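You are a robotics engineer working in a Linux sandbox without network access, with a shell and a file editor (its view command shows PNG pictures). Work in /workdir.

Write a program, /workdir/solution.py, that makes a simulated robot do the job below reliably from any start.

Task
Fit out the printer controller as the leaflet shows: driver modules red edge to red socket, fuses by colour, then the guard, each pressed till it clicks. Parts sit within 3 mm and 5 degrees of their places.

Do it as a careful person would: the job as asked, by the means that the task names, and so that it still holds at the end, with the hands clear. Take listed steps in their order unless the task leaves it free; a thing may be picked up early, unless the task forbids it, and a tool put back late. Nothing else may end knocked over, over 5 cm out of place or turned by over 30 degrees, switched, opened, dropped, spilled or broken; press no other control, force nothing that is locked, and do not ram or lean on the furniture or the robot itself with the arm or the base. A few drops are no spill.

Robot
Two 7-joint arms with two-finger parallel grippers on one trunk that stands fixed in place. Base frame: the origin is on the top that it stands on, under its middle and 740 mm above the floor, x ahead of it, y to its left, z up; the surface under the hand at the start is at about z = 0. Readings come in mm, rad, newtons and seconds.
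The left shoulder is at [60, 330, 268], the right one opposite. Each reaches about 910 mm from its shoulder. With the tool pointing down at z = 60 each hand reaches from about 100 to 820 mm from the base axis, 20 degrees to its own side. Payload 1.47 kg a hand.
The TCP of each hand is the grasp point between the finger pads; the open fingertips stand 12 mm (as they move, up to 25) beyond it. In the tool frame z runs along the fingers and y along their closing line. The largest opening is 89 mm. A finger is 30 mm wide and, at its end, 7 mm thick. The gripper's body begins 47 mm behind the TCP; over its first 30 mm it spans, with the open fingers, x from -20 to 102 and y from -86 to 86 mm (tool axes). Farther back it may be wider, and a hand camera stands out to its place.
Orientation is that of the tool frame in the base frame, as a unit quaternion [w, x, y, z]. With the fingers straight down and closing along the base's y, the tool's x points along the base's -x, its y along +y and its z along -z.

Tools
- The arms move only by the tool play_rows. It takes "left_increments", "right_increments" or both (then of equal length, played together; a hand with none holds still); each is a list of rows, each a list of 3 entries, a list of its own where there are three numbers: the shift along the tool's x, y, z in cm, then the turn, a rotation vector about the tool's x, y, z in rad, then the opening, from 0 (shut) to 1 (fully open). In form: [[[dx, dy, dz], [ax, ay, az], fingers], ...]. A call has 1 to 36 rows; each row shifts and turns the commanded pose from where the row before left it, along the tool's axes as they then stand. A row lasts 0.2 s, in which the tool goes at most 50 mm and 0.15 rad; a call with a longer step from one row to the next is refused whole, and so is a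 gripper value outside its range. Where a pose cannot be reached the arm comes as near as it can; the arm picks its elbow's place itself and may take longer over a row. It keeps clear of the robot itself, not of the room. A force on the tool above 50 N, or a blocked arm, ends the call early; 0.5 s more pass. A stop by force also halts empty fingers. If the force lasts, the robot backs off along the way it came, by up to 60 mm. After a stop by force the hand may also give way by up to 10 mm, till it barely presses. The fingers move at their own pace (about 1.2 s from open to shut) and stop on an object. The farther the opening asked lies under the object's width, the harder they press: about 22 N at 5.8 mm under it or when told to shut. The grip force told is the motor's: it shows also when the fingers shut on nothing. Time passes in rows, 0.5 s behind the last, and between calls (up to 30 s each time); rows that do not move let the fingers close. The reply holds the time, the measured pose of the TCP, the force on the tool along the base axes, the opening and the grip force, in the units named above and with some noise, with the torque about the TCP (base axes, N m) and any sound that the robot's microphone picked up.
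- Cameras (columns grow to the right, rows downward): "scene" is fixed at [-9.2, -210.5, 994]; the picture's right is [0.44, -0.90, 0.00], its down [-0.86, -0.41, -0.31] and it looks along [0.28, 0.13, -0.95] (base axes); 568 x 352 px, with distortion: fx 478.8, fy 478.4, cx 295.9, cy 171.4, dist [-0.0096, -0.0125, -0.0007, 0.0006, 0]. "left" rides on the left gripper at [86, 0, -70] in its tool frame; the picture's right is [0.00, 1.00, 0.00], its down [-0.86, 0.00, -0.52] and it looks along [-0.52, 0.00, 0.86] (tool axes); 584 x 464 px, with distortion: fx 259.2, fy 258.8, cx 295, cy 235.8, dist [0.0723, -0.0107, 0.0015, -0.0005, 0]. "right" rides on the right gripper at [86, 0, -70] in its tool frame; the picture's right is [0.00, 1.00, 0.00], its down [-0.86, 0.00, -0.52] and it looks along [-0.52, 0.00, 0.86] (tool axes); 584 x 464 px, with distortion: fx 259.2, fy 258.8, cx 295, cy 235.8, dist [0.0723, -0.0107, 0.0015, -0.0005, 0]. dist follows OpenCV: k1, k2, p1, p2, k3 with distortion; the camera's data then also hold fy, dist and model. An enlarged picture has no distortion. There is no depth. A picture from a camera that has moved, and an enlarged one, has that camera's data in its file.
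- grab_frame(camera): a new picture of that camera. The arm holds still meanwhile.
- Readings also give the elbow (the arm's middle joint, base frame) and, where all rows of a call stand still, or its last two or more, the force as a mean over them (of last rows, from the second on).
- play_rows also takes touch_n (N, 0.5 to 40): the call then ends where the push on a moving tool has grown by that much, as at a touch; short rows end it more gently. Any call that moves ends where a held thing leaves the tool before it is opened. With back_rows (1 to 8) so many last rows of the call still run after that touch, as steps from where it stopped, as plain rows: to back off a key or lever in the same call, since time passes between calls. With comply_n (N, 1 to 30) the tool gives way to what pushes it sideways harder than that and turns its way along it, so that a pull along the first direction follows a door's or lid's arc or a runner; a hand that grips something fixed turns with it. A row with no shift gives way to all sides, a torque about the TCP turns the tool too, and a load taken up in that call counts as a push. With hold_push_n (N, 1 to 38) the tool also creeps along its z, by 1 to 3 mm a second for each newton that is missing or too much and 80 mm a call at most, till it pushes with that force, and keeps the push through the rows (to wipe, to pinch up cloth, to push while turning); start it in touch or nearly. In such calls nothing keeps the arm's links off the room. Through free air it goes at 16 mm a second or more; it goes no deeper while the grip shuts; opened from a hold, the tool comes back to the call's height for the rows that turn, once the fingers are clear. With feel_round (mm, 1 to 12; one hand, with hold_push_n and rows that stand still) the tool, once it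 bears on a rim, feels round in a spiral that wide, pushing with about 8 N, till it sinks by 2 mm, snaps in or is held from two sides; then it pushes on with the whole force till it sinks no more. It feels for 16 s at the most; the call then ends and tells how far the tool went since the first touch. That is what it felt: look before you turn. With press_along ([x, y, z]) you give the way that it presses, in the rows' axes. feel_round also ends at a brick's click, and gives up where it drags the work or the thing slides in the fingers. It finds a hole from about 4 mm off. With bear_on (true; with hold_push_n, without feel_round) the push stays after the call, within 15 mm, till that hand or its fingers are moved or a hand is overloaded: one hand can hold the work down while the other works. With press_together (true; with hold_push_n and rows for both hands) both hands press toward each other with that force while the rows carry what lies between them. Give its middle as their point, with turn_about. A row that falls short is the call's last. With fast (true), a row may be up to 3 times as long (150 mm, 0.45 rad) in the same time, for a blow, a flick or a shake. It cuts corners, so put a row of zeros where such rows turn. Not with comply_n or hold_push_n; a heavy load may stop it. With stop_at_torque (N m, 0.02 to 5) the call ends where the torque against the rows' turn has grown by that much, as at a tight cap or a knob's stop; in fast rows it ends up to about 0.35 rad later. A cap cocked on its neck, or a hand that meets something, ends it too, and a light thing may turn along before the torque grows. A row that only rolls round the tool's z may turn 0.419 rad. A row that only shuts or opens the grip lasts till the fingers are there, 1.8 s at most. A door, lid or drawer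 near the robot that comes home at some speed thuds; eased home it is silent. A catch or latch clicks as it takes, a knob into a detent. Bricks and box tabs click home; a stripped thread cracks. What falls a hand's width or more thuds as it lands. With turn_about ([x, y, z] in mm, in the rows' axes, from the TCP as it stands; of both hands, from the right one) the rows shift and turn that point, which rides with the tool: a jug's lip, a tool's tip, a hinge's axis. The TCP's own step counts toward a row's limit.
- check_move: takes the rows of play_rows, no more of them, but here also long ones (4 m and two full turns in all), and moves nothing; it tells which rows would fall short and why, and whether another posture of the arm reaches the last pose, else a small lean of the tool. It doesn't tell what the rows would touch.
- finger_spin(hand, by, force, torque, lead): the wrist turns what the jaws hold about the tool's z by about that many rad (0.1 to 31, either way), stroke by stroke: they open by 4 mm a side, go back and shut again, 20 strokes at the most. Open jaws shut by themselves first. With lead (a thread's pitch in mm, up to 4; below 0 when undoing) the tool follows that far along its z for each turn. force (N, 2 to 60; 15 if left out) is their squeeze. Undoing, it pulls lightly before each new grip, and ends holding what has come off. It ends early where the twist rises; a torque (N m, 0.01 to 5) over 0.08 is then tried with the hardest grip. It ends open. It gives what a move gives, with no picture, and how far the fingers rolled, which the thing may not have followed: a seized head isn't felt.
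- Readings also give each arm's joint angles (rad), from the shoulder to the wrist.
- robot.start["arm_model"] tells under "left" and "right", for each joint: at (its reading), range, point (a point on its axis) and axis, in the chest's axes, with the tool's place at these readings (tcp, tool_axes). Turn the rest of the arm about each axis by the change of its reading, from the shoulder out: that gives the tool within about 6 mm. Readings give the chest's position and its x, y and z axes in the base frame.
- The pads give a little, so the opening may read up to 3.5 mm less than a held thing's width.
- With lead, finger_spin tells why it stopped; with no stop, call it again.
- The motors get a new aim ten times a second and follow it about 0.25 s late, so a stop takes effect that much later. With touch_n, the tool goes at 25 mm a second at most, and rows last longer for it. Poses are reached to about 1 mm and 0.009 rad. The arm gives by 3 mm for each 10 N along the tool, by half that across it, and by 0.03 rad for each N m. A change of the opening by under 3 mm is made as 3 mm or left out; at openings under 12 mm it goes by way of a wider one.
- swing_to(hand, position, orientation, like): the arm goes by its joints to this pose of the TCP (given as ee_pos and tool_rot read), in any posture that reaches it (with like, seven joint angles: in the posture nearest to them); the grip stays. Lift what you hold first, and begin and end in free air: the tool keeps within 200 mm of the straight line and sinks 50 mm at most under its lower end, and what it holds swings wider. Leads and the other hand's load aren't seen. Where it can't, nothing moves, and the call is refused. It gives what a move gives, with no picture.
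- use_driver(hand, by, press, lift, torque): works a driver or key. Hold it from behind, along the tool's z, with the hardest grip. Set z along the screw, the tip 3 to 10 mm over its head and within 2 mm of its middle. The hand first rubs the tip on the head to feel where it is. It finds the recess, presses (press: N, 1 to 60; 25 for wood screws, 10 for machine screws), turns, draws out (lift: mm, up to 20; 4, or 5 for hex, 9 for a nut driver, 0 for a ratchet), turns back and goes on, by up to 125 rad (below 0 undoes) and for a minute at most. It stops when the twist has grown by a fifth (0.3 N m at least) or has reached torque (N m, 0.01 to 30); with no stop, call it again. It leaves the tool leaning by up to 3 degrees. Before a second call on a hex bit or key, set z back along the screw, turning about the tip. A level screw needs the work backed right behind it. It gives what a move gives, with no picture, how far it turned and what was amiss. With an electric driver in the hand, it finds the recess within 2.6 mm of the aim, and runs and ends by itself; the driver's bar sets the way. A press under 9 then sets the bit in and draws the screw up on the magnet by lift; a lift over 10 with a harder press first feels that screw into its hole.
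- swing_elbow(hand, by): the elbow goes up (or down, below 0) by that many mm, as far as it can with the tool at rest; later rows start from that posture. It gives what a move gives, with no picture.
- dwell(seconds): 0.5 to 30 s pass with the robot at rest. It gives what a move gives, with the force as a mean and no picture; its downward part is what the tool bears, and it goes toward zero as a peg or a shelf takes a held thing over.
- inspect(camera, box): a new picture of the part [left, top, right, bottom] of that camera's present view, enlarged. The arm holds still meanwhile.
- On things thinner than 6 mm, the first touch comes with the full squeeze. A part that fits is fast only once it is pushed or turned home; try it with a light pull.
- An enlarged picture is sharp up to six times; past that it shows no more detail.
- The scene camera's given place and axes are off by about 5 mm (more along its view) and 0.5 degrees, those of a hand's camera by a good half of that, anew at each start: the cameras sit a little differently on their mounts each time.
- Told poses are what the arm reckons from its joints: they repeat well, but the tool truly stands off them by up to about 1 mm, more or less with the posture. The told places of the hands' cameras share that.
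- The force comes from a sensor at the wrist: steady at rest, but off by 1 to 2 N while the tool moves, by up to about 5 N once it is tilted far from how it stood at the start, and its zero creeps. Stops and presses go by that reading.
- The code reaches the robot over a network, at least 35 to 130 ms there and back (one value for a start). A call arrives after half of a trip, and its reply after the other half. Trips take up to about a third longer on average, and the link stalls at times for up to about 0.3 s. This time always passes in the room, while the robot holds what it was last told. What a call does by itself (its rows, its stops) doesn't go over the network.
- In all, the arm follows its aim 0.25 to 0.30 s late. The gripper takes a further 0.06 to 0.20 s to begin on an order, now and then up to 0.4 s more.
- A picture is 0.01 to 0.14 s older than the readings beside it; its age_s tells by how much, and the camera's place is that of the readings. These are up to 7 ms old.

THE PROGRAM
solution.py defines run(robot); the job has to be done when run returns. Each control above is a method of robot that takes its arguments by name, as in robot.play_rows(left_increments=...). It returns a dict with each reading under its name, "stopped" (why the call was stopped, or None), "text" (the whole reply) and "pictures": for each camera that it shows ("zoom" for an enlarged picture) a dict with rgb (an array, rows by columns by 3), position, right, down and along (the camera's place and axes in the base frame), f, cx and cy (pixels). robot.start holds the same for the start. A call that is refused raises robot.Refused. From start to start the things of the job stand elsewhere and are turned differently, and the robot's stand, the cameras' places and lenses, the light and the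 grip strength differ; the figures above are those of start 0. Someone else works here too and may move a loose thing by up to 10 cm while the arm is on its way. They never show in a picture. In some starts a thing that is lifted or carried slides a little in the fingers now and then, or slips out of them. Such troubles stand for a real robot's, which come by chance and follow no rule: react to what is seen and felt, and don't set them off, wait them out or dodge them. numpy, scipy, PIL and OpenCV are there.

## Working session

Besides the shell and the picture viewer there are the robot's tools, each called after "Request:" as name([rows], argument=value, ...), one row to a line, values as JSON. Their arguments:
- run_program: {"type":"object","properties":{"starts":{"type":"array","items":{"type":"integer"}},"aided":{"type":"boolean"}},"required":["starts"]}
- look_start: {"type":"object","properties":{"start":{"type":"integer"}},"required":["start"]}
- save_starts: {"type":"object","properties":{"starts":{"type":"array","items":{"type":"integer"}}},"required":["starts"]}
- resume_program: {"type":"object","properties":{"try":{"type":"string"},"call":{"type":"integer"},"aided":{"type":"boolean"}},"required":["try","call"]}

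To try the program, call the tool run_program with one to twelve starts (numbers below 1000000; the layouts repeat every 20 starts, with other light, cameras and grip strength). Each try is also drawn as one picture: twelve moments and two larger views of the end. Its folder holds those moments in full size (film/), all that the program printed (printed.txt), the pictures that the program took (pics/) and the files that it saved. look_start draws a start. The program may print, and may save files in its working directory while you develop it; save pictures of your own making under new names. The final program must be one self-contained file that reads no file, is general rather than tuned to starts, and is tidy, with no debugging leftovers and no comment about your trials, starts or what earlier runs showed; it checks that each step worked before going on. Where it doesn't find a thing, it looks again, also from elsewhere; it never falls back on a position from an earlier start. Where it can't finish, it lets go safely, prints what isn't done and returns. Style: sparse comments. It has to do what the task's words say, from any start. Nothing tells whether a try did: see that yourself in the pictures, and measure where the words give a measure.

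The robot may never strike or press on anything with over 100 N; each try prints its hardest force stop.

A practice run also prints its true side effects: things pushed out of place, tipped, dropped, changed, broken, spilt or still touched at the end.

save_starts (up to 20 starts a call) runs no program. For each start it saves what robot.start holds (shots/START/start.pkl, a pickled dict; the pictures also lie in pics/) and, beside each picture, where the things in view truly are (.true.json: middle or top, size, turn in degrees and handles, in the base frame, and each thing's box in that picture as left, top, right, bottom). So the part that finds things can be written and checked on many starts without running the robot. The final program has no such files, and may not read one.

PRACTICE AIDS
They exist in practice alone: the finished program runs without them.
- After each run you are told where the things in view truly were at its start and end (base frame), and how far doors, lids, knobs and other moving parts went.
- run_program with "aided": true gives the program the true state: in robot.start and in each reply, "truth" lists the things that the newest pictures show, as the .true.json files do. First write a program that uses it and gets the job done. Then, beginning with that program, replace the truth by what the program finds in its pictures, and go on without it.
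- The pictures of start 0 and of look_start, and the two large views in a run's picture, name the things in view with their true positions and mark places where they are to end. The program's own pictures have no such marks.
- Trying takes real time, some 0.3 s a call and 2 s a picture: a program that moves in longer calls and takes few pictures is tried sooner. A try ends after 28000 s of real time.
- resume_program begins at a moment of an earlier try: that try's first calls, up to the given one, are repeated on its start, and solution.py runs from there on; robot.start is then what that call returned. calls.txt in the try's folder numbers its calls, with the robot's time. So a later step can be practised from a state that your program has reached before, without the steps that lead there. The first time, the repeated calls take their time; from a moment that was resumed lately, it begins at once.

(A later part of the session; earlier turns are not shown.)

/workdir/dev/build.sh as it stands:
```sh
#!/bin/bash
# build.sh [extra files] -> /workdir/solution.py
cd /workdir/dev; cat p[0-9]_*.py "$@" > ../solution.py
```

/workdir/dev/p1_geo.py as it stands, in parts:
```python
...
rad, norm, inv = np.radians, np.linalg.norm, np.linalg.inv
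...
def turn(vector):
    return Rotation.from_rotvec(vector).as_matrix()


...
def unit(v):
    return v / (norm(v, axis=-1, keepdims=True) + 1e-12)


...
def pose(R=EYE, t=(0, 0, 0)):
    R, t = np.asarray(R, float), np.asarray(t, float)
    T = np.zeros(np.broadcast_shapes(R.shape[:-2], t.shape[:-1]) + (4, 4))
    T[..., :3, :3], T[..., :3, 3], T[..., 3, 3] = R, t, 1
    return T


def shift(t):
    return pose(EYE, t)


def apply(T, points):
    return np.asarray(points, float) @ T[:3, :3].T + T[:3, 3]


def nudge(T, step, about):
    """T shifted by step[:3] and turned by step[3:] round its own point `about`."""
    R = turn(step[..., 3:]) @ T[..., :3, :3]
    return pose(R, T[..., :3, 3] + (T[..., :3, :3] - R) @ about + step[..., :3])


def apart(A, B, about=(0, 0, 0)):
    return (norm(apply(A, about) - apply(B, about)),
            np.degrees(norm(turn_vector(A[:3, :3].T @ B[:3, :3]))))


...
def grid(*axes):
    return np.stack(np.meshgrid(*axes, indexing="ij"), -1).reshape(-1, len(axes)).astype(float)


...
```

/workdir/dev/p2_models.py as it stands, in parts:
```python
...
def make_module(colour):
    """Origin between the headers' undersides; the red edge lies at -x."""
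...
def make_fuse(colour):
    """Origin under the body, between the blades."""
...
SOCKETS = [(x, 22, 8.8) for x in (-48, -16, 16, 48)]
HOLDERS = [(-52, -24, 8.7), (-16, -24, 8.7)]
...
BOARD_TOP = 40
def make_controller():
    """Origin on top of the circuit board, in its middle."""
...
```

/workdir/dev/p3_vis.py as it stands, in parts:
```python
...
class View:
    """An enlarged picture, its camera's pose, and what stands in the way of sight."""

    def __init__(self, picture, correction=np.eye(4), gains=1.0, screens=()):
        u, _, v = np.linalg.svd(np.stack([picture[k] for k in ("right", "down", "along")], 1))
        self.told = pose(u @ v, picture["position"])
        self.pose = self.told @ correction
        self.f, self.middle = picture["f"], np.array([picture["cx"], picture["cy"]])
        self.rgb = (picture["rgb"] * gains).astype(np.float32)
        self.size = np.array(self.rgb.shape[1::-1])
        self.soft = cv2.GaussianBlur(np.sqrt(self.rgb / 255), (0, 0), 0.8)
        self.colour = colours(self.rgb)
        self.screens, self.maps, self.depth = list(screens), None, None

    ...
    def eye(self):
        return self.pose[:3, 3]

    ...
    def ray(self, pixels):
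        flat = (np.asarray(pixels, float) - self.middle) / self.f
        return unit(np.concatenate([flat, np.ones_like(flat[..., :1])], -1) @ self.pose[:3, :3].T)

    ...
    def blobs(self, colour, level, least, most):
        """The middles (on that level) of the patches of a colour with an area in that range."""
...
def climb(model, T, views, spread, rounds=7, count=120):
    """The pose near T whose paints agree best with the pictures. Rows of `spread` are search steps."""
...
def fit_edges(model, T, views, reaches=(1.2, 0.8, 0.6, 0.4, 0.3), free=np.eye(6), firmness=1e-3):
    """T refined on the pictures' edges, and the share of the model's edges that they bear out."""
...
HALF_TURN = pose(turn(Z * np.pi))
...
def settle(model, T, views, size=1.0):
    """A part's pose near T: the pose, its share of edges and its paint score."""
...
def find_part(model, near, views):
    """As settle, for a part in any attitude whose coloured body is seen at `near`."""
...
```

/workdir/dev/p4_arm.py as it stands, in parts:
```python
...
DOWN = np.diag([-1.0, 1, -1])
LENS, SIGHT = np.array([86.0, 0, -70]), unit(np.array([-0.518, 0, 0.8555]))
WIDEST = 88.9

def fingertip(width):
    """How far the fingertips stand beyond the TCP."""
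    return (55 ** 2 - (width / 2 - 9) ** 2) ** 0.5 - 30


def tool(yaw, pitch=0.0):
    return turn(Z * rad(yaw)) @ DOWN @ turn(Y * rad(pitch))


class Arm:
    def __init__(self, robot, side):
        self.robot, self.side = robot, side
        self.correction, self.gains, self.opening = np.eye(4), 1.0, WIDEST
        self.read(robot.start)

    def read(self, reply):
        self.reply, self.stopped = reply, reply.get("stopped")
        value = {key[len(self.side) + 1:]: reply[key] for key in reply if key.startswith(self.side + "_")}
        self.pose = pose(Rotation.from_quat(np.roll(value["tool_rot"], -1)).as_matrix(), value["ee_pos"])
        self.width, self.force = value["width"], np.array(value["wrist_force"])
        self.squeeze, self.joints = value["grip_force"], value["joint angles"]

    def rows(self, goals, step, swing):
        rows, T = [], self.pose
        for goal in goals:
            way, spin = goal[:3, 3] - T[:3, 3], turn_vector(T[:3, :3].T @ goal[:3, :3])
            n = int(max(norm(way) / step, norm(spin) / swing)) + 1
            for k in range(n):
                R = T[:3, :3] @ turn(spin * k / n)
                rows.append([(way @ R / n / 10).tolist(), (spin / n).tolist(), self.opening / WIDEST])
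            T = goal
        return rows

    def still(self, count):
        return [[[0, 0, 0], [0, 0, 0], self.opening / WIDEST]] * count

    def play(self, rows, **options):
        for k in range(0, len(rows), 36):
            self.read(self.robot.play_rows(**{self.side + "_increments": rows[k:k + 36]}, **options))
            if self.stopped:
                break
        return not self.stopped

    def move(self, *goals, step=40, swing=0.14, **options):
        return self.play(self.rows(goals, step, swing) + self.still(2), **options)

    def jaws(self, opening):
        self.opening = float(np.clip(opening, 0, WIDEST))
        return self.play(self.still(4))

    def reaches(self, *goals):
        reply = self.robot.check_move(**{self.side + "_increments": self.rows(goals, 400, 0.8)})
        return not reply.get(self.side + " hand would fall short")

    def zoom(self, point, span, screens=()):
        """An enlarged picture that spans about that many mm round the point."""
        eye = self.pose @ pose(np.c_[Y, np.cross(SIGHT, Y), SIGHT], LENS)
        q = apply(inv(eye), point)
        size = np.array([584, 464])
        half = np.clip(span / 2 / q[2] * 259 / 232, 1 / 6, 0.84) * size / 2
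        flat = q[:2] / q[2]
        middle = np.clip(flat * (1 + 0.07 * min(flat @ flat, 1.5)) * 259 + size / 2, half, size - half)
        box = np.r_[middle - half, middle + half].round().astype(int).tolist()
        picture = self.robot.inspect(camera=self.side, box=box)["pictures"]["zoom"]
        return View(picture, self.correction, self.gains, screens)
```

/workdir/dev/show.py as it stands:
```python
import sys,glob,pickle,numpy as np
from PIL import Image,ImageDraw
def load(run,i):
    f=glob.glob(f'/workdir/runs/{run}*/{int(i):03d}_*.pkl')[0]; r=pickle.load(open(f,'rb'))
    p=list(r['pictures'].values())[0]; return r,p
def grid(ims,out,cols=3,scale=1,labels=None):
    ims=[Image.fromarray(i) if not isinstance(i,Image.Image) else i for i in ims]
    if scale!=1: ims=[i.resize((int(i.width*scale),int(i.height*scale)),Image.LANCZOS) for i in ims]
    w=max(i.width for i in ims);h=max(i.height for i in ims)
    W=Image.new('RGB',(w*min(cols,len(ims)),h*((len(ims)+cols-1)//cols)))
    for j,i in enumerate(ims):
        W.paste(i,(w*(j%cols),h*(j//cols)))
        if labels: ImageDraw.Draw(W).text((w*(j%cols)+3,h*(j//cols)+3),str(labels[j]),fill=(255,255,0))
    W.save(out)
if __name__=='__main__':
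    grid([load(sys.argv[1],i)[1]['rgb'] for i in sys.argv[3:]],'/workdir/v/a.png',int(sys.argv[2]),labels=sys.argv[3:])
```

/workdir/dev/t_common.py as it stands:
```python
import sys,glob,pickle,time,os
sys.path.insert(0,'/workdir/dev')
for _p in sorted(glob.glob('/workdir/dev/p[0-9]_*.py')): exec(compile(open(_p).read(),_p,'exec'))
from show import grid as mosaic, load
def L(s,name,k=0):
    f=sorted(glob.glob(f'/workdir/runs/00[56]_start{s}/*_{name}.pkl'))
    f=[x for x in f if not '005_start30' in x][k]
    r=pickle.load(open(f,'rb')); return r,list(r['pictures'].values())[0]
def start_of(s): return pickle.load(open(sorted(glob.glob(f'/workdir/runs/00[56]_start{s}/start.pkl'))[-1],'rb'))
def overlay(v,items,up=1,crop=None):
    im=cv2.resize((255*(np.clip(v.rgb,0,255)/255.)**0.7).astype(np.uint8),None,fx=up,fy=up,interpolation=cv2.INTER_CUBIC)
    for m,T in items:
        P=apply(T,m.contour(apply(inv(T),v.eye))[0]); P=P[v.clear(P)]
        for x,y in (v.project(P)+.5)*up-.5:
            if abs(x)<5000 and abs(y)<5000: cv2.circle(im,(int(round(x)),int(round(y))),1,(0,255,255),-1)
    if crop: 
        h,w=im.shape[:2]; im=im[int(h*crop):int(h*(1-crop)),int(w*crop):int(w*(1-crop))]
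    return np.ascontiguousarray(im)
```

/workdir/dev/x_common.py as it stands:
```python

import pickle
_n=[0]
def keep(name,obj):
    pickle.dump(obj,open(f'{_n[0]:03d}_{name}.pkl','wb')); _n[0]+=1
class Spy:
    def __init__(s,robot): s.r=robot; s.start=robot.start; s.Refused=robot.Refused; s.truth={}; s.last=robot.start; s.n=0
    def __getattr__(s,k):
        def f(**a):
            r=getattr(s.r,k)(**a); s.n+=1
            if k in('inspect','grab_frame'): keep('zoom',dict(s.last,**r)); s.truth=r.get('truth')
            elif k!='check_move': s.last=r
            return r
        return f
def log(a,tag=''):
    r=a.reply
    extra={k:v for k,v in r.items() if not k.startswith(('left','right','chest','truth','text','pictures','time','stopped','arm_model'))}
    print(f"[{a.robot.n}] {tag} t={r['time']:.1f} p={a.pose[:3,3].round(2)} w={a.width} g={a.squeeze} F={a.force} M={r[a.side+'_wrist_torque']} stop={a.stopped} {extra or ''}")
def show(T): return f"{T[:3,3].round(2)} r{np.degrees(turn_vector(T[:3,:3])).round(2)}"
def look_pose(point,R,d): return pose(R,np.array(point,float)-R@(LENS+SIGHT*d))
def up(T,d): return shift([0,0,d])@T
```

Request:
run_program(starts=[0])

```text
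start 0: the program ran to its end; ended at 147 s after 78 calls; force stops 0; side effects: none; picture: runs/008_start0/film.png
truly, at the start (base frame, mm): printer controller middle [304.0, -179.0, 40.0], turned -81.0 degrees; blue driver module middle [270.0, 28.0, 16.0], turned -145.0 degrees; blue driver module middle [219.0, -19.0, 16.0], turned -37.0 degrees; blue driver module middle [305.0, -15.0, 22.0], turned -90.0 degrees; gold driver module middle [233.0, 91.0, 11.0], turned 90.0 degrees; red blade fuse middle [315.0, 7.0, 11.0], turned 146.0 degrees; blue blade fuse middle [345.0, 45.0, 20.0], turned -90.0 degrees; board guard middle [275.0, -443.0, 20.0], turned -51.0 degrees; controller leaflet middle [499.0, -207.0, 133.0], turned -92.0 degrees; module board middle [290.0, 15.0, 10.0], turned -90.0 degrees; guard board middle [310.0, -415.0, 5.0], turned -87.0 degrees
truly, at the end (base frame, mm): printer controller middle [304.0, -179.0, 40.0], turned -81.0 degrees; blue driver module middle [270.0, 28.0, 16.0], turned -145.0 degrees; blue driver module middle [219.0, -19.0, 16.0], turned -37.0 degrees; blue driver module middle [305.0, -15.0, 22.0], turned -90.0 degrees; gold driver module middle [233.0, 91.0, 11.0], turned 90.0 degrees; red blade fuse middle [315.0, 7.0, 11.0], turned 146.0 degrees; blue blade fuse middle [345.0, 45.0, 20.0], turned -90.0 degrees; board guard middle [275.0, -443.0, 20.0], turned -51.0 degrees; module board middle [290.0, 15.0, 10.0], turned -90.0 degrees; controller leaflet middle [499.0, -207.0, 133.0], turned -92.0 degrees; guard board middle [310.0, -415.0, 5.0], turned -87.0 degrees
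low 0.51 [ 0.  -0.2  0.2] stopped in row 12 (left hand): the force on the tool changed by as much as was asked; the commanded pose now lies on the row's line, as far along as the tool got None
20 lens z 66.0 z-low 0.09 [-0.2 -0.2  0.2] stopped in row 12 (left hand): the force on the tool changed by as much as was asked; the commanded pose now lies on the row's line, as far along as the tool got None
45 lens z 17.0 z-low 0.22 [-0.4 -0.5  0.4] stopped in row 12 (left hand): the force on the tool changed by as much as was asked; the commanded pose now lies on the row's line, as far along as the tool got None
60 lens z 11.0 z-low 24.11 [-0.7 -0.9  0.9] stopped in row 2 (left hand): the force on the tool changed by as much as was asked; the commanded pose now lies on the row's line, as far along as the tool got stopped in row 4 (left hand): the force on the tool changed by as much as was asked; the commanded pose now lies on the row's line, as far along as the tool got
70 lens z 14.0 z-low 44.56 [-0.1 -1.  -0.2] stopped in row 3 (left hand): the force on the tool changed by as much as was asked; the commanded pose now lies on the row's line, as far along as the tool got stopped in row 4 (left hand): the force on the tool changed by as much as was asked; the commanded pose now lies on the row's line, as far along as the tool got
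-30 lens z 133.0 z-low 0.16 [0.4 0.5 0.4] stopped in row 12 (left hand): the force on the tool changed by as much as was asked; the commanded pose now lies on the row's line, as far along as the tool got None
7.5 rel -6.59 tip below top 1.1 [ 0.1 -0.2  0.7] stopped in row 8 (left hand): the force on the tool changed by as much as was asked; the commanded pose now lies on the row's line, as far along as the tool got
9 rel -8.9 tip below top 7.6 [-0.2  0.1  0.6] stopped in row 15 (left hand): the force on the tool changed by as much as was asked; the commanded pose now lies on the row's line, as far along as the tool got
11 rel -10.79 tip below top 7.7 [-0.1  0.1  0.6] stopped in row 15 (left hand): the force on the tool changed by as much as was asked; the commanded pose now lies on the row's line, as far along as the tool got
13 rel -12.77 tip below top 7.6 [0.  0.  0.5] stopped in row 15 (left hand): the force on the tool changed by as much as was asked; the commanded pose now lies on the row's line, as far along as the tool got
16 rel -16.2 tip below top 20.9 [-0.2 -0.1  0.3] None
20 rel -19.65 tip below top 20.9 [ 0.  -0.1  0. ] None
```

```bash
cd /workdir; head -7 runs/008_start0/printed.txt | cut -c1-400; python3 dev/show.py 004 3 57 58 59 60 61 62
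```

```text
still [-0.1  1.  -0.5] [-0.1  0.8 -0.4] [-0.1  0.8 -0.4] [-0.1  0.8 -0.4] [-0.1  0.8 -0.4]
x.3 [-0.1  0.8 -0.4] [ 0.2 -0.3 -0.4] [ 0.8  0.4 -0.5] [ 0.7  0.4 -0.5] [ 0.7  0.4 -0.5] [ 0.7  0.4 -0.5] [ 0.7  0.4 -0.5] [ 0.7  0.4 -0.5] [ 0.7  0.4 -0.5] [ 0.7  0.4 -0.5] [ 0.1 -0.4 -0.4] [-0.4  0.9 -0.4]
y1 [-0.4  0.8 -0.4] [ 0.2  2.2 -0.5] [-0.4  3.1 -0.6] [ 0.1  2.1 -0.7] [-0.3  0.8 -0.7] [-0.3  0.8 -0.7]
servo [0.1 0.  0.4] [0.2 0.  0.2] [-0.3 -0.5 -0.5] [ 0.5 -0.1  0.5] [-1.   0.1 -0.9] [ 0.5 -0.3  0.1] [0.  0.9 0.2] [0.6 0.  0.1]
down touch [-0.2 -0.7 -2.4] [-0.3 -0.6 -5.6] [-0.1 -0.8 -8. ] [ -0.2  -0.6 -11.5] [  0.   -0.7 -13.4] [  0.1  -0.9 -16.4]
up [ -0.1  -0.7 -13.4] [  0.1  -0.7 -10.6] [ 0.  -0.7 -8.4]
0 lens z 95.0 z-low 0.51 [ 0.  -0.2  0.2] stopped in row 12 (left hand): the force on the tool changed by as much as was asked; the commanded pose now lies on the row's line, as far along as the tool got None
```

View /workdir/runs/008_start0/film.png

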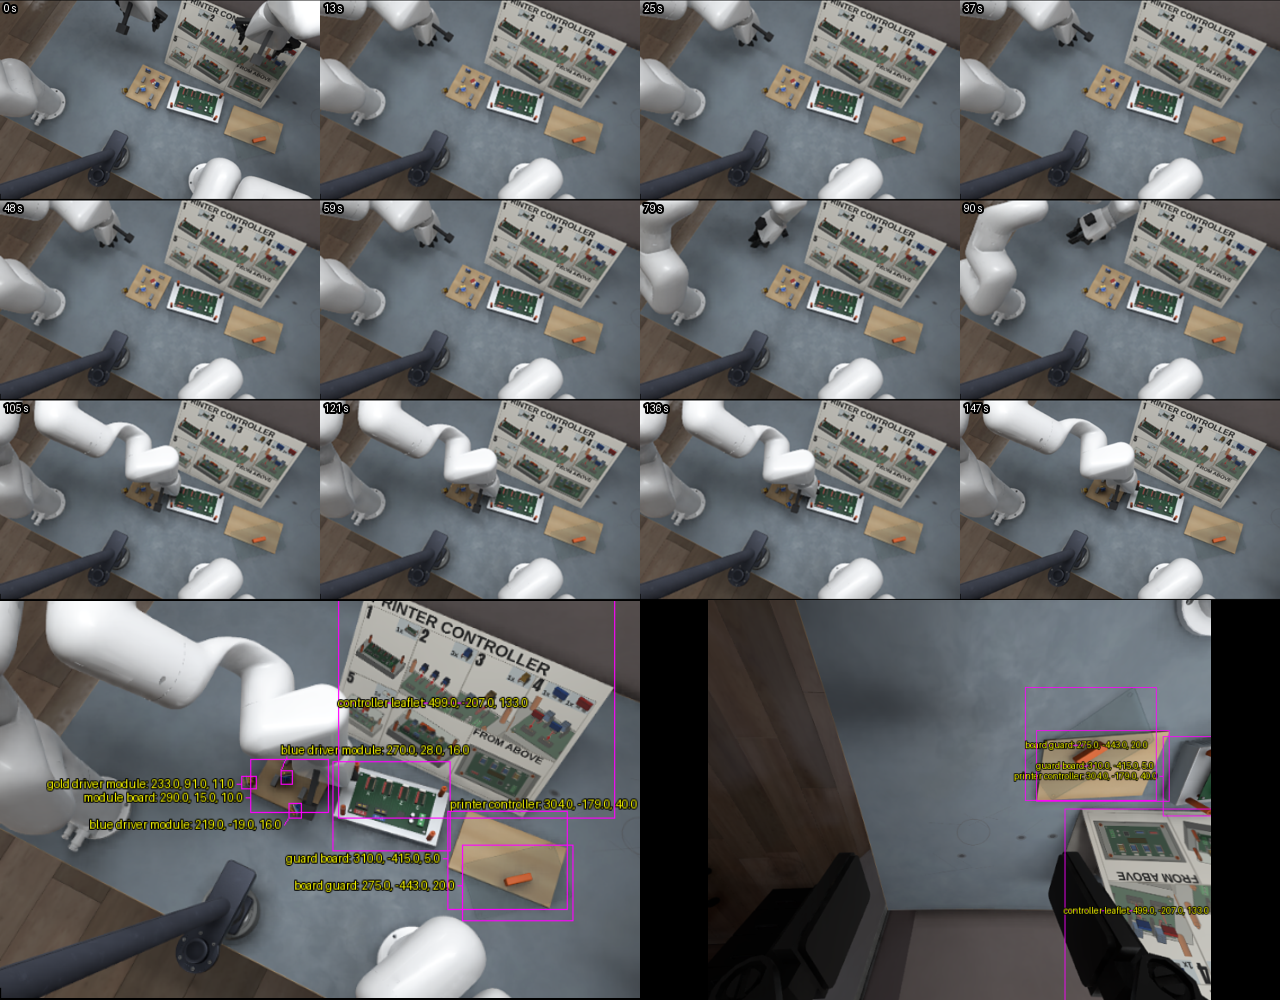

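```bash
cd /workdir/dev
python3 - <<'E'
s=open('p3_vis.py').read()
a=s.index('    def __init__(self, picture, correction'); b=s.index('        self.f, self.middle')
s=s[:a]+'''    def __init__(self, picture, camera, gains=1.0, screens=()):
        self.pose = camera
'''+s[b:]
open('p3_vis.py','w').write(s)
s=open('p4_arm.py').read()
s=s.replace('''        self.correction, self.gains, self.opening = np.eye(4), 1.0, WIDEST
        self.read(robot.start)
''','''        self.mount, self.gains, self.opening = MOUNT, 1.0, WIDEST
        self.read(robot.start)
        self.aim = self.pose
''')
s=s.replace('''WIDEST = 88.9''','''MOUNT = pose(np.c_[Y, np.cross(SIGHT, Y), SIGHT], LENS)
WIDEST = 88.9''')
s=s.replace("rows, T = [], self.pose","rows, T = [], self.aim")
s=s.replace('''        return self.play(self.rows(goals, step, swing) + self.still(2), **options)
''','''        self.play(self.rows(goals, step, swing) + self.still(2), **options)
        off, turned = apart(goals[-1], self.pose)
        self.aim = self.pose if self.stopped or off > 1.8 or turned > 0.9 else goals[-1]
        return not self.stopped
''')
s=s.replace("eye = self.pose @ pose(np.c_[Y, np.cross(SIGHT, Y), SIGHT], LENS)","eye = self.pose @ self.mount")
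s=s.replace("View(picture, self.correction, self.gains, screens)","View(picture, eye, self.gains, screens)")
s+='''def calibrate(tools, sightings):
    """The camera's mount and the controller's pose, from its poses as seen from several tool poses."""
    corners = grid((-60, 60), (-30, 30), (0, 9))
    first = tools[0] @ MOUNT @ sightings[0]

    def unpack(x):
        return MOUNT @ pose(turn(x[3:6] / 100), x[:3]), nudge(first, x[6:] / (1, 1, 1, 100, 100, 100), 0 * Z)

    def misses(x):
        mount, T = unpack(x)
        gaps = [apply(at @ mount @ seen, corners) - apply(T, corners) for at, seen in zip(tools, sightings)]
        return np.r_[np.ravel(gaps) / 0.5, x[:3] / 3, x[3:6] / 1.2, (T[2, 3] - BOARD_TOP) / 0.3]

    fit = least_squares(misses, np.zeros(12), loss="soft_l1")
    return *unpack(fit.x), np.sqrt(np.mean(fit.fun[:-7] ** 2)) / 2


'''
open('p4_arm.py','w').write(s)
E
cat >> x_common.py <<'E'
def cal(L,C,ctl,yaws):
    tools,seen=[],[]
    for yaw,pitch,d in yaws:
        P=look_pose(C[:3,3],tool(yaw,pitch),d)
        if not L.reaches(P): print('no',yaw); continue
        L.move(P); v=L.zoom(C[:3,3],150)
        T=climb(ctl,C,[v],np.diag([2,2,0,0,0,.02]))[0]
        T,s=fit_edges(ctl,T,[v],(2.5,2,1.5,1,.7,.5)); print(' cal',show(T),round(s,2))
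        tools.append(L.pose); seen.append(inv(v.pose)@T)
    L.mount,C,e=calibrate(tools,seen); print('mount',show(inv(MOUNT)@L.mount),'C',show(C),e)
    return C
np.set_printoptions(suppress=True)
E
cat > x3.py <<'E'

def run(robot):
    robot=Spy(robot)
    L,Rr=Arm(robot,'left'),Arm(robot,'right')
    Rr.move(pose(DOWN,[431,-400,360]),pose(DOWN,[230,-660,330]))
    mod,ctl,fuse=make_module('blue'),make_controller(),make_fuse('blue')
    C=cal(L,pose(turn(Z*rad(-81)),[304,-179,40]),ctl,[(0,0,200),(60,0,260),(120,0,200),(170,10,200)])
    for m,at,place,w,zg,pin in ((mod,[305,-15,28.],SOCKETS[1],15,7,6),(fuse,[345,45,24.],HOLDERS[1],19,4,6.5)):
        at=np.array(at); V=[]
        for yaw in (90,20):
            L.move(look_pose(at,tool(yaw),190)); V.append(L.zoom(at,45))
        b=min(V[-1].blobs('blue',at[2],30,500),key=lambda b:norm(b-at))
        T,share,sc=find_part(m,b,V[::-1]); print('part',show(T),share,sc)
        ya=np.degrees(np.arctan2(T[1,0],T[0,0]))+(90 if m is fuse else 0); ya=(ya+10)%180-10
        G=pose(tool(ya),apply(T,[0,0,zg])+Z*fingertip(w))
        L.opening=w+9; L.move(up(G,40)); L.move(G,step=8,touch_n=4)
        L.jaws(w-10); H=inv(L.pose)@T
        L.move(up(G,80),step=15); log(L,'lift')
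        v=L.zoom(apply(L.pose@H,m.centre),40)
        T2,share,sc=settle(m,L.pose@H,[v],0.4); H2=inv(L.pose)@T2; print('hand',show(H),show(H2),share,sc)
        S=C@shift(place)
        if m is fuse and (up(S,pin)@inv(H2))[0,0]>0.3: H2=H2@HALF_TURN
        goal=up(S,pin+4)@inv(H2)
        L.move(up(goal,60),goal)
        v=L.zoom(S[:3,3]+Z*4,70,[(L.pose@H2,m.boxes)])
        C,s2=fit_edges(ctl,C,[v],(1,.6,.4,.3),np.eye(6)[[0,1,5]]); S=C@shift(place); print('C',show(C),s2)
        for off in ((3.5,3.5),(0,0),(.7,0),(1.2,0),(1.7,0),(-1.2,0),(0,.7),(0,1.2),(0,1.7),(0,-1.2),(0,2.5)):
            goal=S@shift([*off,pin+2])@inv(H2)
            L.move(up(L.aim,3),goal,step=5); a=(inv(S)@L.pose@H2)[:3,3]
            rows=L.rows([up(goal,-7)],0.6,1); L.play(rows,touch_n=7); b=(inv(S)@L.pose@H2)[:3,3]
            print(off,a.round(1),b.round(1),'F',(L.force@S[:3,:3]).round(1),L.reply.get('heard'))
            L.aim=L.pose
        L.move(up(L.aim,3),S@shift([0,0,pin+1])@inv(H2),step=5)
        L.play(L.still(20),hold_push_n=20); log(L,'press'); print((inv(S)@L.pose@H2)[:3,3].round(1)); L.aim=L.pose
        L.jaws(w+8); L.move(up(L.pose,50)); v=L.zoom(S[:3,3]+Z*8,45)
        print('seat',show(inv(S)@settle(m,S,[v],.3)[0]))
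        L.move(up(L.pose,50))
E
./build.sh x_common.py x3.py
```

```text
(no output)
```

Request:
run_program(starts=[0], aided=true)

```text
start 0: the program ran to its end; ended at 163 s after 91 calls; force stops 0; side effects: none; picture: runs/009_start0/film.png
truly, at the start (base frame, mm): printer controller middle [304.0, -179.0, 40.0], turned -81.0 degrees; blue driver module middle [270.0, 28.0, 16.0], turned -145.0 degrees; blue driver module middle [219.0, -19.0, 16.0], turned -37.0 degrees; blue driver module middle [305.0, -15.0, 22.0], turned -90.0 degrees; gold driver module middle [233.0, 91.0, 11.0], turned 90.0 degrees; red blade fuse middle [315.0, 7.0, 11.0], turned 146.0 degrees; blue blade fuse middle [345.0, 45.0, 20.0], turned -90.0 degrees; board guard middle [275.0, -443.0, 20.0], turned -51.0 degrees; controller leaflet middle [499.0, -207.0, 133.0], turned -92.0 degrees; module board middle [290.0, 15.0, 10.0], turned -90.0 degrees; guard board middle [310.0, -415.0, 5.0], turned -87.0 degrees
truly, at the end (base frame, mm): printer controller middle [304.0, -178.0, 40.0], turned -81.0 degrees; blue driver module middle [270.0, 28.0, 16.0], turned -145.0 degrees; blue driver module middle [219.0, -19.0, 16.0], turned -37.0 degrees; blue driver module middle [325.0, -162.0, 51.0], turned -81.0 degrees; gold driver module middle [233.0, 91.0, 11.0], turned 90.0 degrees; red blade fuse middle [315.0, 8.0, 11.0], turned 146.0 degrees; blue blade fuse middle [278.0, -167.0, 55.0], turned -82.0 degrees; board guard middle [275.0, -443.0, 20.0], turned -51.0 degrees; controller leaflet middle [499.0, -207.0, 133.0], turned -92.0 degrees; module board middle [290.0, 15.0, 10.0], turned -90.0 degrees; guard board middle [310.0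, -415.0, 5.0], turned -87.0 degrees
7156 131.09558314731106
[21] lift t=30.6 p=[305.1 -14.5 128.9] w=14.8 g=22.0 F=[-0.4  0.1 -0.3] M=[-0.01, -0.06, -0.01] stop=None 
hand [ 0.63  0.23 32.25] r[-179.89    0.21    0.4 ] [ 0.73  0.65 32.08] r[-179.96    0.73   -0.29] 0.7979591836734694 84.79043698706123
C [ 303.67 -178.85   39.97] r[ -0.21  -0.29 -80.91] 0.6565934065934066
(3.5, 3.5) [2.9 4.  8.3] [2.7 4.  1.6] F [-0.7 -0.3  2.4] None
(0, 0) [ 1.2 -0.   7.4] [ 1.5 -0.3  3.2] F [ 1.2 -1.   4.8] None
(0.7, 0) [ 1.  -0.5  4.2] [1.1 0.1 3.2] F [ 3.  -1.1  2. ] None
(1.2, 0) [0.3 0.  6.3] [0.4 1.1 3.6] F [-0.8 -0.7  4.2] None
(1.7, 0) [ 1.5 -0.4  5.7] [ 1.5 -0.1  1.2] F [ 0.4  0.2 -0.1] None
(-1.2, 0) [-0.1  0.5  8.3] [0.3 0.1 3.4] F [ 1.2 -0.5  4.8] None
(0, 0.7) [-0.1  0.   4.6] [-0.   0.7  3.3] F [ 2.8 -0.9  2.9] None
(0, 1.2) [-0.6  1.6  6.1] [-0.5  1.8  3.8] F [0.4 0.  0.6] None
(0, 1.7) [-0.   2.   7.7] [0.1 1.8 3.7] F [-2.6 -1.   6. ] None
(0, -1.2) [-0.3 -1.3  4.8] [-0.  -1.3  3.7] F [-1.7 -0.7  3.8] None
(0, 2.5) [-0.2  2.2  5.6] [-0.1  1.8  4. ] F [ 0.1 -0.   0.5] None
[48] press t=82.5 p=[ 324.8 -162.7   79.4] w=15.1 g=21.9 F=[-3.5  3.5 19.7] M=[0.08, 0.09, -0.02] stop=None 
[ 4.9  0.9 -1.4]
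seat [ 0.28  1.27 -1.62] r[0.16 3.08 0.31]
part [344.71  45.22  17.71] r[  0.05   0.07 -89.29] 0.7207792207792207 122.65097026463988
[60] lift t=101.2 p=[344.3  45.2 126.9] w=19.2 g=22.0 F=[ 0.1  0.  -0.1] M=[0.01, 0.0, 0.0] stop=None 
hand [-0.23 -0.35 29.5 ] r[ 127.35 -126.89   -0.43] [-1.61  0.58 30.6 ] r[-128.52 -125.74    2.65] 0.8285714285714286 -120.37132937976494
C [ 304.1  -178.64   39.97] r[ -0.21  -0.29 -80.82] 0.302504816955684
(3.5, 3.5) [4.2 3.5 7.7] [4.7 3.6 6. ] F [-0.4 -0.3  0.6] None
(0, 0) [-0.4 -0.1  8.5] [0.1 0.4 5.3] F [0.2 0.1 1.3] None
(0.7, 0) [ 0.3 -0.2  8.5] [ 0.4 -0.2  5.4] F [-0.1 -0.2  0.6] None
(1.2, 0) [1.4 0.2 8.2] [1.4 0.1 5.3] F [ 0.2 -0.1  0.7] None
(1.7, 0) [1.4 0.1 8.3] [ 1.6 -0.   5.2] F [-0.1 -0.2  0.8] None
(-1.2, 0) [-1.5  0.3  9. ] [-0.6  0.1  4.6] F [-2.1 -0.9  5.5] None
(0, 0.7) [-1.   0.3  5. ] [-0.3  0.2  5.1] F [-0.3 -0.8  1.3] None
(0, 1.2) [-0.   2.1  7.9] [0.1 2.  5.9] F [-0.2 -0.1  0.9] None
(0, 1.7) [-0.1  2.   8.3] [0.2 2.1 5.5] F [-0.1 -0.4  0.7] None
(0, -1.2) [-0.2 -1.1  8.8] [ 0.  -0.6  5.3] F [0.1 0.5 1.2] None
(0, 2.5) [0.1 1.9 8.2] [0.4 2.1 5.5] F [ 0.2 -0.1  0.5] None
[87] press t=157.4 p=[ 277.2 -168.1   80.8] w=18.9 g=21.8 F=[-2.3  7.5 20.4] M=[0.2, 0.01, 0.02] stop=None 
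[1.7 1.6 1.7]
seat [ 0.12  2.52 -1.96] r[   0.29    2.83 -178.92]
```

```bash
cd /workdir; head -32 runs/009_start0/printed.txt | cut -c1-300
```

```text
 cal [ 301.54 -177.68   40.65] r[  0.09   0.03 -81.14] 0.93
 cal [ 302.02 -180.37   40.75] r[  0.01   0.21 -81.13] 0.93
 cal [ 304.54 -181.5    41.04] r[  0.    -0.02 -81.14] 0.96
 cal [ 306.35 -179.44   40.65] r[ -1.29  -0.63 -80.64] 0.59
mount [-0.1   2.46  1.98] r[ 0.16 -0.19 -0.51] C [ 304.07 -178.57   39.97] r[ -0.21  -0.29 -80.69] 0.3666190567258119
part [304.82 -14.78  16.95] r[ -0.11  -0.41 -89.54] 0.926605504587156 131.09558314731106
[21] lift t=30.6 p=[305.1 -14.5 128.9] w=14.8 g=22.0 F=[-0.4  0.1 -0.3] M=[-0.01, -0.06, -0.01] stop=None 
hand [ 0.63  0.23 32.25] r[-179.89    0.21    0.4 ] [ 0.73  0.65 32.08] r[-179.96    0.73   -0.29] 0.7979591836734694 84.79043698706123
C [ 303.67 -178.85   39.97] r[ -0.21  -0.29 -80.91] 0.6565934065934066
(3.5, 3.5) [2.9 4.  8.3] [2.7 4.  1.6] F [-0.7 -0.3  2.4] None
(0, 0) [ 1.2 -0.   7.4] [ 1.5 -0.3  3.2] F [ 1.2 -1.   4.8] None
(0.7, 0) [ 1.  -0.5  4.2] [1.1 0.1 3.2] F [ 3.  -1.1  2. ] None
(1.2, 0) [0.3 0.  6.3] [0.4 1.1 3.6] F [-0.8 -0.7  4.2] None
(1.7, 0) [ 1.5 -0.4  5.7] [ 1.5 -0.1  1.2] F [ 0.4  0.2 -0.1] None
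(-1.2, 0) [-0.1  0.5  8.3] [0.3 0.1 3.4] F [ 1.2 -0.5  4.8] None
(0, 0.7) [-0.1  0.   4.6] [-0.   0.7  3.3] F [ 2.8 -0.9  2.9] None
(0, 1.2) [-0.6  1.6  6.1] [-0.5  1.8  3.8] F [0.4 0.  0.6] None
(0, 1.7) [-0.   2.   7.7] [0.1 1.8 3.7] F [-2.6 -1.   6. ] None
(0, -1.2) [-0.3 -1.3  4.8] [-0.  -1.3  3.7] F [-1.7 -0.7  3.8] None
(0, 2.5) [-0.2  2.2  5.6] [-0.1  1.8  4. ] F [ 0.1 -0.   0.5] None
[48] press t=82.5 p=[ 324.8 -162.7   79.4] w=15.1 g=21.9 F=[-3.5  3.5 19.7] M=[0.08, 0.09, -0.02] stop=None 
[ 4.9  0.9 -1.4]
seat [ 0.28  1.27 -1.62] r[0.16 3.08 0.31]
part [344.71  45.22  17.71] r[  0.05   0.07 -89.29] 0.7207792207792207 122.65097026463988
[60] lift t=101.2 p=[344.3  45.2 126.9] w=19.2 g=22.0 F=[ 0.1  0.  -0.1] M=[0.01, 0.0, 0.0] stop=None 
hand [-0.23 -0.35 29.5 ] r[ 127.35 -126.89   -0.43] [-1.61  0.58 30.6 ] r[-128.52 -125.74    2.65] 0.8285714285714286 -120.37132937976494
C [ 304.1  -178.64   39.97] r[ -0.21  -0.29 -80.82] 0.302504816955684
(3.5, 3.5) [4.2 3.5 7.7] [4.7 3.6 6. ] F [-0.4 -0.3  0.6] None
(0, 0) [-0.4 -0.1  8.5] [0.1 0.4 5.3] F [0.2 0.1 1.3] None
(0.7, 0) [ 0.3 -0.2  8.5] [ 0.4 -0.2  5.4] F [-0.1 -0.2  0.6] None
(1.2, 0) [1.4 0.2 8.2] [1.4 0.1 5.3] F [ 0.2 -0.1  0.7] None
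(1.7, 0) [1.4 0.1 8.3] [ 1.6 -0.   5.2] F [-0.1 -0.2  0.8] None
```

```bash
cd /workdir; ls runs/009_start0/*.pkl | wc -l; python3 dev/show.py 009 3 3 7 8 11 12 13
```

```text
14
```

View /workdir/v/a.png

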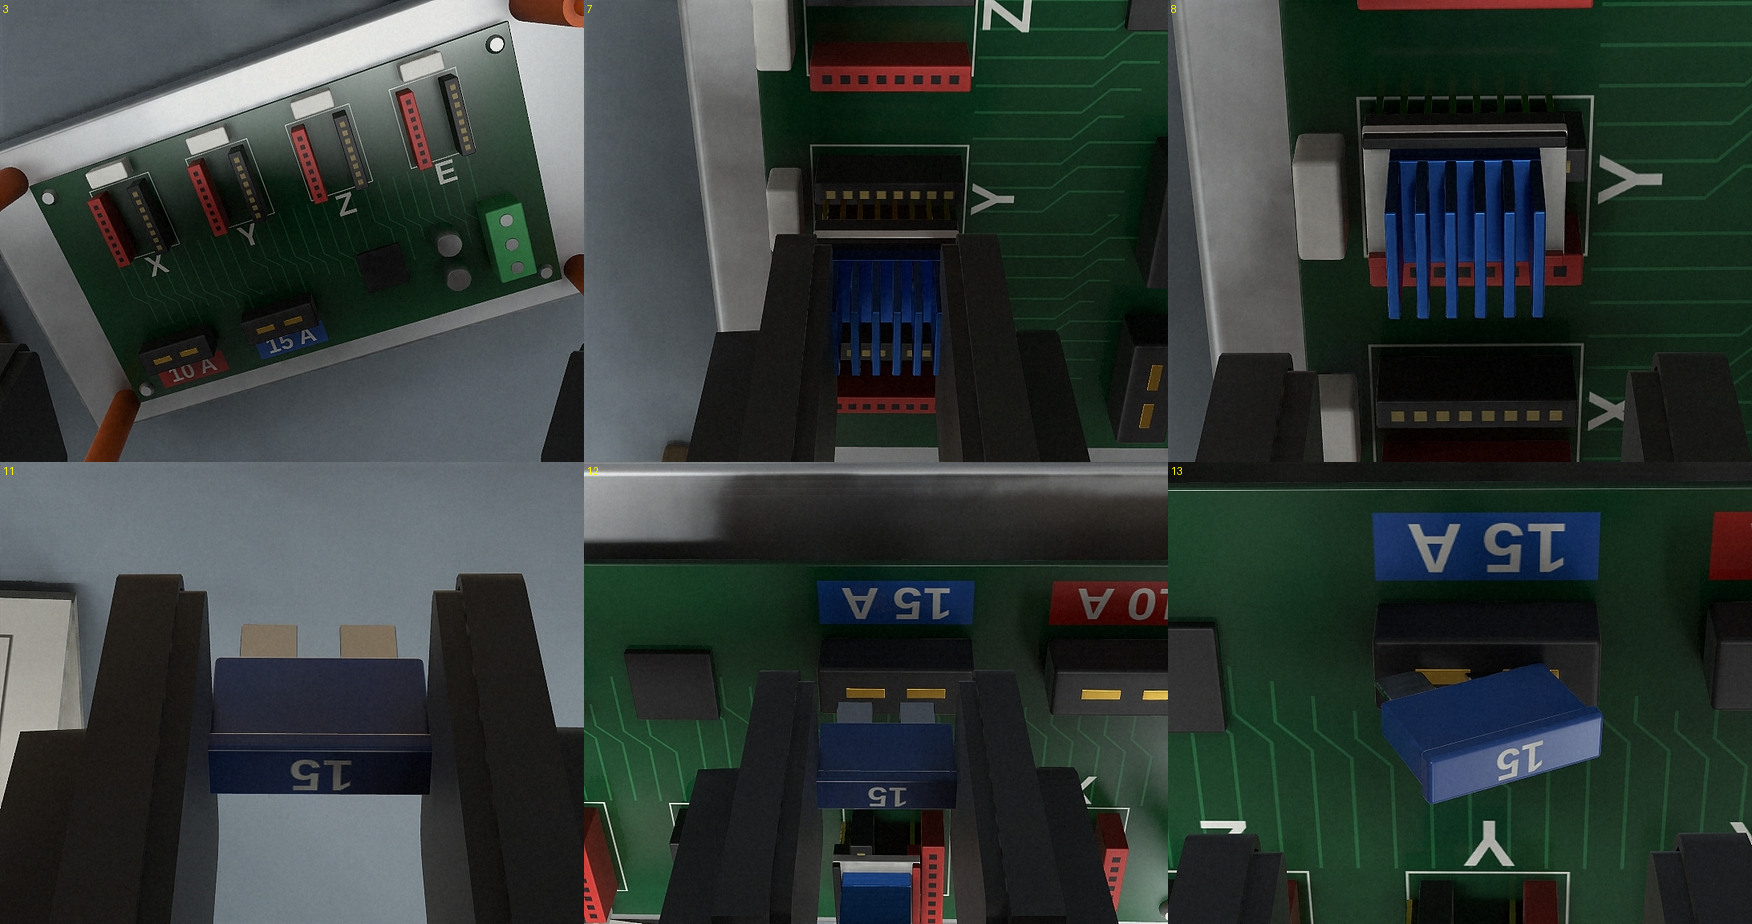

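```bash
cd /workdir/dev; cat > t1.py <<'E'
from t_common import *
exec(open('x_common.py').read())
r,p=load('009',11)
m=MOUNT@pose(turn(rad([0.16,-0.19,-0.51])),[-.1,2.46,1.98]); v=View(p,m)
for name,px,k,val in (('plate tip outer',(117,113),2,25),('plate tip inner',(184,113),2,25),('pad tip',(207,130),2,25),('rib',(20,270),2,17.4),('rib in',(85,266),2,17.4),('plate R',(524,113),2,25),('pad R',(432,130),2,25)):
    d=v.ray(px); print(name,(v.eye+d*(val-v.eye[k])/d[k]).round(1))
E
python3 t1.py
python3 - <<'E'
s=open('p4_arm.py').read()
s=s.replace('''        off, turned = apart(goals[-1], self.pose)
        self.aim = self.pose if self.stopped or off > 1.8 or turned > 0.9 else goals[-1]
        return not self.stopped
''','''        self.aim = goals[-1]
        if self.stopped:
            way = unit(goals[-1][:3, 3] - start[:3, 3])
            self.aim = shift(way * (way @ (self.pose - self.aim)[:3, 3])) @ self.aim
        off, turned = apart(self.aim, self.pose)
        if (off > 1.8 or turned > 0.9) and (self.stopped or norm(self.force) < 2):
            self.aim = self.pose
        return not self.stopped
''').replace('''        self.play(self.rows(goals, step, swing) + self''','''        start = self.aim
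        self.play(self.rows(goals, step, swing) + self''')
s=s.replace('''def tool(yaw''','''def finger_boxes(width):
    tip = fingertip(width)
    return np.array([box for side in (-1, 1) for box in (
        [0, side * (width / 2 + 3.5), tip - 19, 15, 3.5, 19],
        [0, side * (width / 2 + 11), tip - 27, 9, 4.5, 20])])


def tool(yaw''')
open('p4_arm.py','w').write(s)
s=open('x_common.py').read()
s=s.replace("        tools.append(L.pose); seen","        if s>.75: tools.append(L.pose); seen")
open('x_common.py','w').write(s)
s=open('x3.py').read()
a=s.index("        for off in"); 
s=s[:a]+'''        def meas():
            nonlocal H2,C,S
            fing=(L.pose,finger_boxes(L.width))
            v=L.zoom(S[:3,3]+Z*8,50,[fing])
            T2,s1=fit_edges(m,L.pose@H2,[v],(1.2,.9,.6,.4,.3),firmness=.1); H2=inv(L.pose)@T2
            v.screens.append((T2,m.boxes))
            C,s2=fit_edges(ctl,C,[v],(.6,.4,.3),np.eye(6)[[0,1,5]]); S=C@shift(place)
            return f'{show(inv(S)@T2)} H{H2[:3,3].round(1)} {s1:.2f} {s2:.2f}'
        print(meas())
        for off in ((0,0),(.8,0),(-.8,0),(0,.8),(0,-1.2),(1.5,0)):
            goal=S@shift([*off,pin+1.5])@inv(H2)
            L.move(up(L.aim,3),goal,step=5); print(off,'hover',meas())
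            L.move(up(goal,-7),step=0.5,touch_n=4); print('   touch',meas(),'F',(L.force@S[:3,:3]).round(1),bool(L.stopped))
        goal=S@shift([0,0,pin+1.5])@inv(H2)
        L.move(up(L.aim,3),goal,step=5); print('hover',meas())
        L.move(up(goal,-16),step=0.7,touch_n=20); log(L,'press'); print(meas())
        L.jaws(w+8); L.move(up(L.pose,50)); v=L.zoom(S[:3,3]+Z*8,45)
        print('seat',show(inv(S)@fit_edges(m,S,[v])[0]))
        L.move(up(L.pose,50))
'''
s=s.replace("T2,share,sc=settle(m,L.pose@H,[v],0.4)","v.screens=[(L.pose,finger_boxes(L.width))]; T2,share=fit_edges(m,L.pose@H,[v],firmness=.1)")
open('x3.py','w').write(s)
E
./build.sh x_common.py x3.py
```

```text
plate tip outer [ 13.3 -16.1  25. ]
plate tip inner [ 13.3 -10.6  25. ]
pad tip [11.6 -8.8 25. ]
rib [  2.9 -23.8  17.4]
rib in [  3.4 -18.4  17.4]
plate R [13.7 17.3 25. ]
pad R [11.8  9.9 25. ]
```

Request:
run_program(starts=[0], aided=true)

```text
start 0: the program ran to its end; ended at 140 s after 101 calls; force stops 0; side effects: none; picture: runs/010_start0/film.png
truly, at the start (base frame, mm): printer controller middle [304.0, -179.0, 40.0], turned -81.0 degrees; blue driver module middle [270.0, 28.0, 16.0], turned -145.0 degrees; blue driver module middle [219.0, -19.0, 16.0], turned -37.0 degrees; blue driver module middle [305.0, -15.0, 22.0], turned -90.0 degrees; gold driver module middle [233.0, 91.0, 11.0], turned 90.0 degrees; red blade fuse middle [315.0, 7.0, 11.0], turned 146.0 degrees; blue blade fuse middle [345.0, 45.0, 20.0], turned -90.0 degrees; board guard middle [275.0, -443.0, 20.0], turned -51.0 degrees; controller leaflet middle [499.0, -207.0, 133.0], turned -92.0 degrees; module board middle [290.0, 15.0, 10.0], turned -90.0 degrees; guard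 board middle [310.0, -415.0, 5.0], turned -87.0 degrees
truly, at the end (base frame, mm): printer controller middle [232.0, -190.0, 40.0], turned -83.0 degrees; blue driver module middle [270.0, 28.0, 16.0], turned -145.0 degrees; blue driver module middle [219.0, -19.0, 16.0], turned -37.0 degrees; blue driver module middle [322.0, -161.0, 12.0], turned -86.0 degrees; gold driver module middle [233.0, 91.0, 11.0], turned 90.0 degrees; red blade fuse middle [315.0, 8.0, 11.0], turned 146.0 degrees; blue blade fuse middle [273.0, -165.0, 41.0], turned -83.0 degrees; board guard middle [275.0, -443.0, 20.0], turned -51.0 degrees; controller leaflet middle [499.0, -207.0, 133.0], turned -92.0 degrees; module board middle [290.0, 15.0, 10.0], turned -90.0 degrees; guard board middle [310.0, -415.0, 5.0], turned -87.0 degrees
  0.18] H[ 0.4  0.1 32. ] 0.95 0.04
   touch [-0.24  0.1  -0.18] r[-0.18  0.12  1.02] H[ 0.4  0.1 31.9] 0.98 0.03 F [ 0.2 -0.  -0.2] False
(1.5, 0) hover [2.19 0.86 6.75] r[ 0.61 -0.38 -0.27] H[ 0.5  0.  31.9] 0.97 0.04
   touch [ 1.28  1.27 -0.78] r[ 0.69 -0.31  0.58] H[ 0.4  0.  31.9] 0.95 0.02 F [ 0.2 -0.  -0.1] False
hover [0.57 0.61 6.35] r[-0.16 -0.05 -0.09] H[ 0.4  0.  31.9] 0.98 0.07
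[52] press t=74.1 p=[ 322.1 -160.2   71.3] w=14.8 g=22.1 F=[0.1 0.  0.1] M=[0.01, 0.02, 0.0] stop=None 
[ 0.31  0.67 -9.4 ] r[ 0.02 -0.12 -0.45] H[ 0.4  0.  31.9] 0.93 0.12
seat [-1.13 -0.05 -0.71] r[-0.19 27.63 -0.59]
part [345.04  45.24  17.32] r[  0.32   0.64 -89.57] 0.8143322475570033 117.44489028372791
[65] lift t=92.5 p=[344.3  45.2 126.4] w=19.2 g=21.8 F=[ 0.1 -0.2 -0.5] M=[0.03, 0.02, -0.01] stop=None 
hand [-0.7  -0.09 29.18] r[ 126.66 -126.86    0.96] [-1.01 -0.04 29.1 ] r[ 125.03 -127.48    1.4 ] 0.9259259259259259 117.44489028372791
C [ 300.88 -178.4    40.  ] r[ -0.07   0.06 -84.78] 0.08677685950413223
[-1.16 -0.97 10.35] r[-0.25  0.03 -0.45] H[-1.   0.  29.1] 0.91 0.15
(0, 0) hover [-0.6  -0.76  8.19] r[-0.37 -0.93 -1.06] H[-1.3  0.1 29.5] 0.86 0.11
   touch [-0.48 -0.21  0.47] r[-0.54 -1.52 -1.31] H[-1.5  0.1 29.7] 0.95 0.07 F [ 0.1 -0.1 -0. ] False
(0.8, 0) hover [ 0.72 -0.71  8.03] r[-0.03 -0.5   0.05] H[-1.5  0.1 29.7] 0.89 0.13
   touch [ 0.72 -0.8   0.62] r[ 0.01 -0.37  0.55] H[-1.6  0.1 29.9] 0.93 0.14 F [ 0.2 -0.1 -0.3] False
(-0.8, 0) hover [-0.89 -0.06  6.92] r[-0.29  0.03 -0.53] H[-1.7  0.1 30. ] 0.88 0.09
   touch [-1.28 -0.06  0.1 ] r[-0.26  0.28 -0.3 ] H[-1.7  0.1 30. ] 0.94 0.08 F [ 0.2 -0.  -0.3] False
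(0, 0.8) hover [-0.36  0.27  6.63] r[-0.3   0.15 -0.38] H[-1.8  0.1 30. ] 0.96 0.13
   touch [-0.38  0.06 -0.1 ] r[-0.01 -0.19 -0.41] H[-1.8  0.1 30. ] 0.96 0.10 F [0.3 0.1 0. ] False
(0, -1.2) hover [-0.04 -2.21  5.67] r[-0.26 -0.17 -0.75] H[-1.8  0.  30. ] 0.87 0.11
   touch [-0.3  -1.28  1.55] r[-0.14 -0.07  0.11] H[-1.7  0.1 29.9] 0.90 0.10 F [ 0.   0.3 -0.1] False
(1.5, 0) hover [1.27 0.46 8.32] r[-0.29 -0.07  0.13] H[-1.6  0.1 29.9] 0.92 0.16
   touch [1.13 0.22 1.37] r[-0.2   0.11 -0.29] H[-1.7  0.1 29.9] 0.94 0.15 F [ 0.2 -0.4 -0. ] False
hover [-0.37  0.07  7.78] r[-0.26  0.04  0.01] H[-1.7  0.1 29.9] 0.94 0.10
[96] press t=134.9 p=[ 274.2 -165.    73.4] w=19.2 g=21.8 F=[-1.   2.9  6.3] M=[0.04, 0.11, -0.04] stop=None 
[-0.29  0.27 -5.35] r[-0.45 -0.01 -0.11] H[-1.7  0.1 30. ] 0.83 0.11
seat [ 0.05  5.12 -8.68] r[-5.    7.22  5.15]
```

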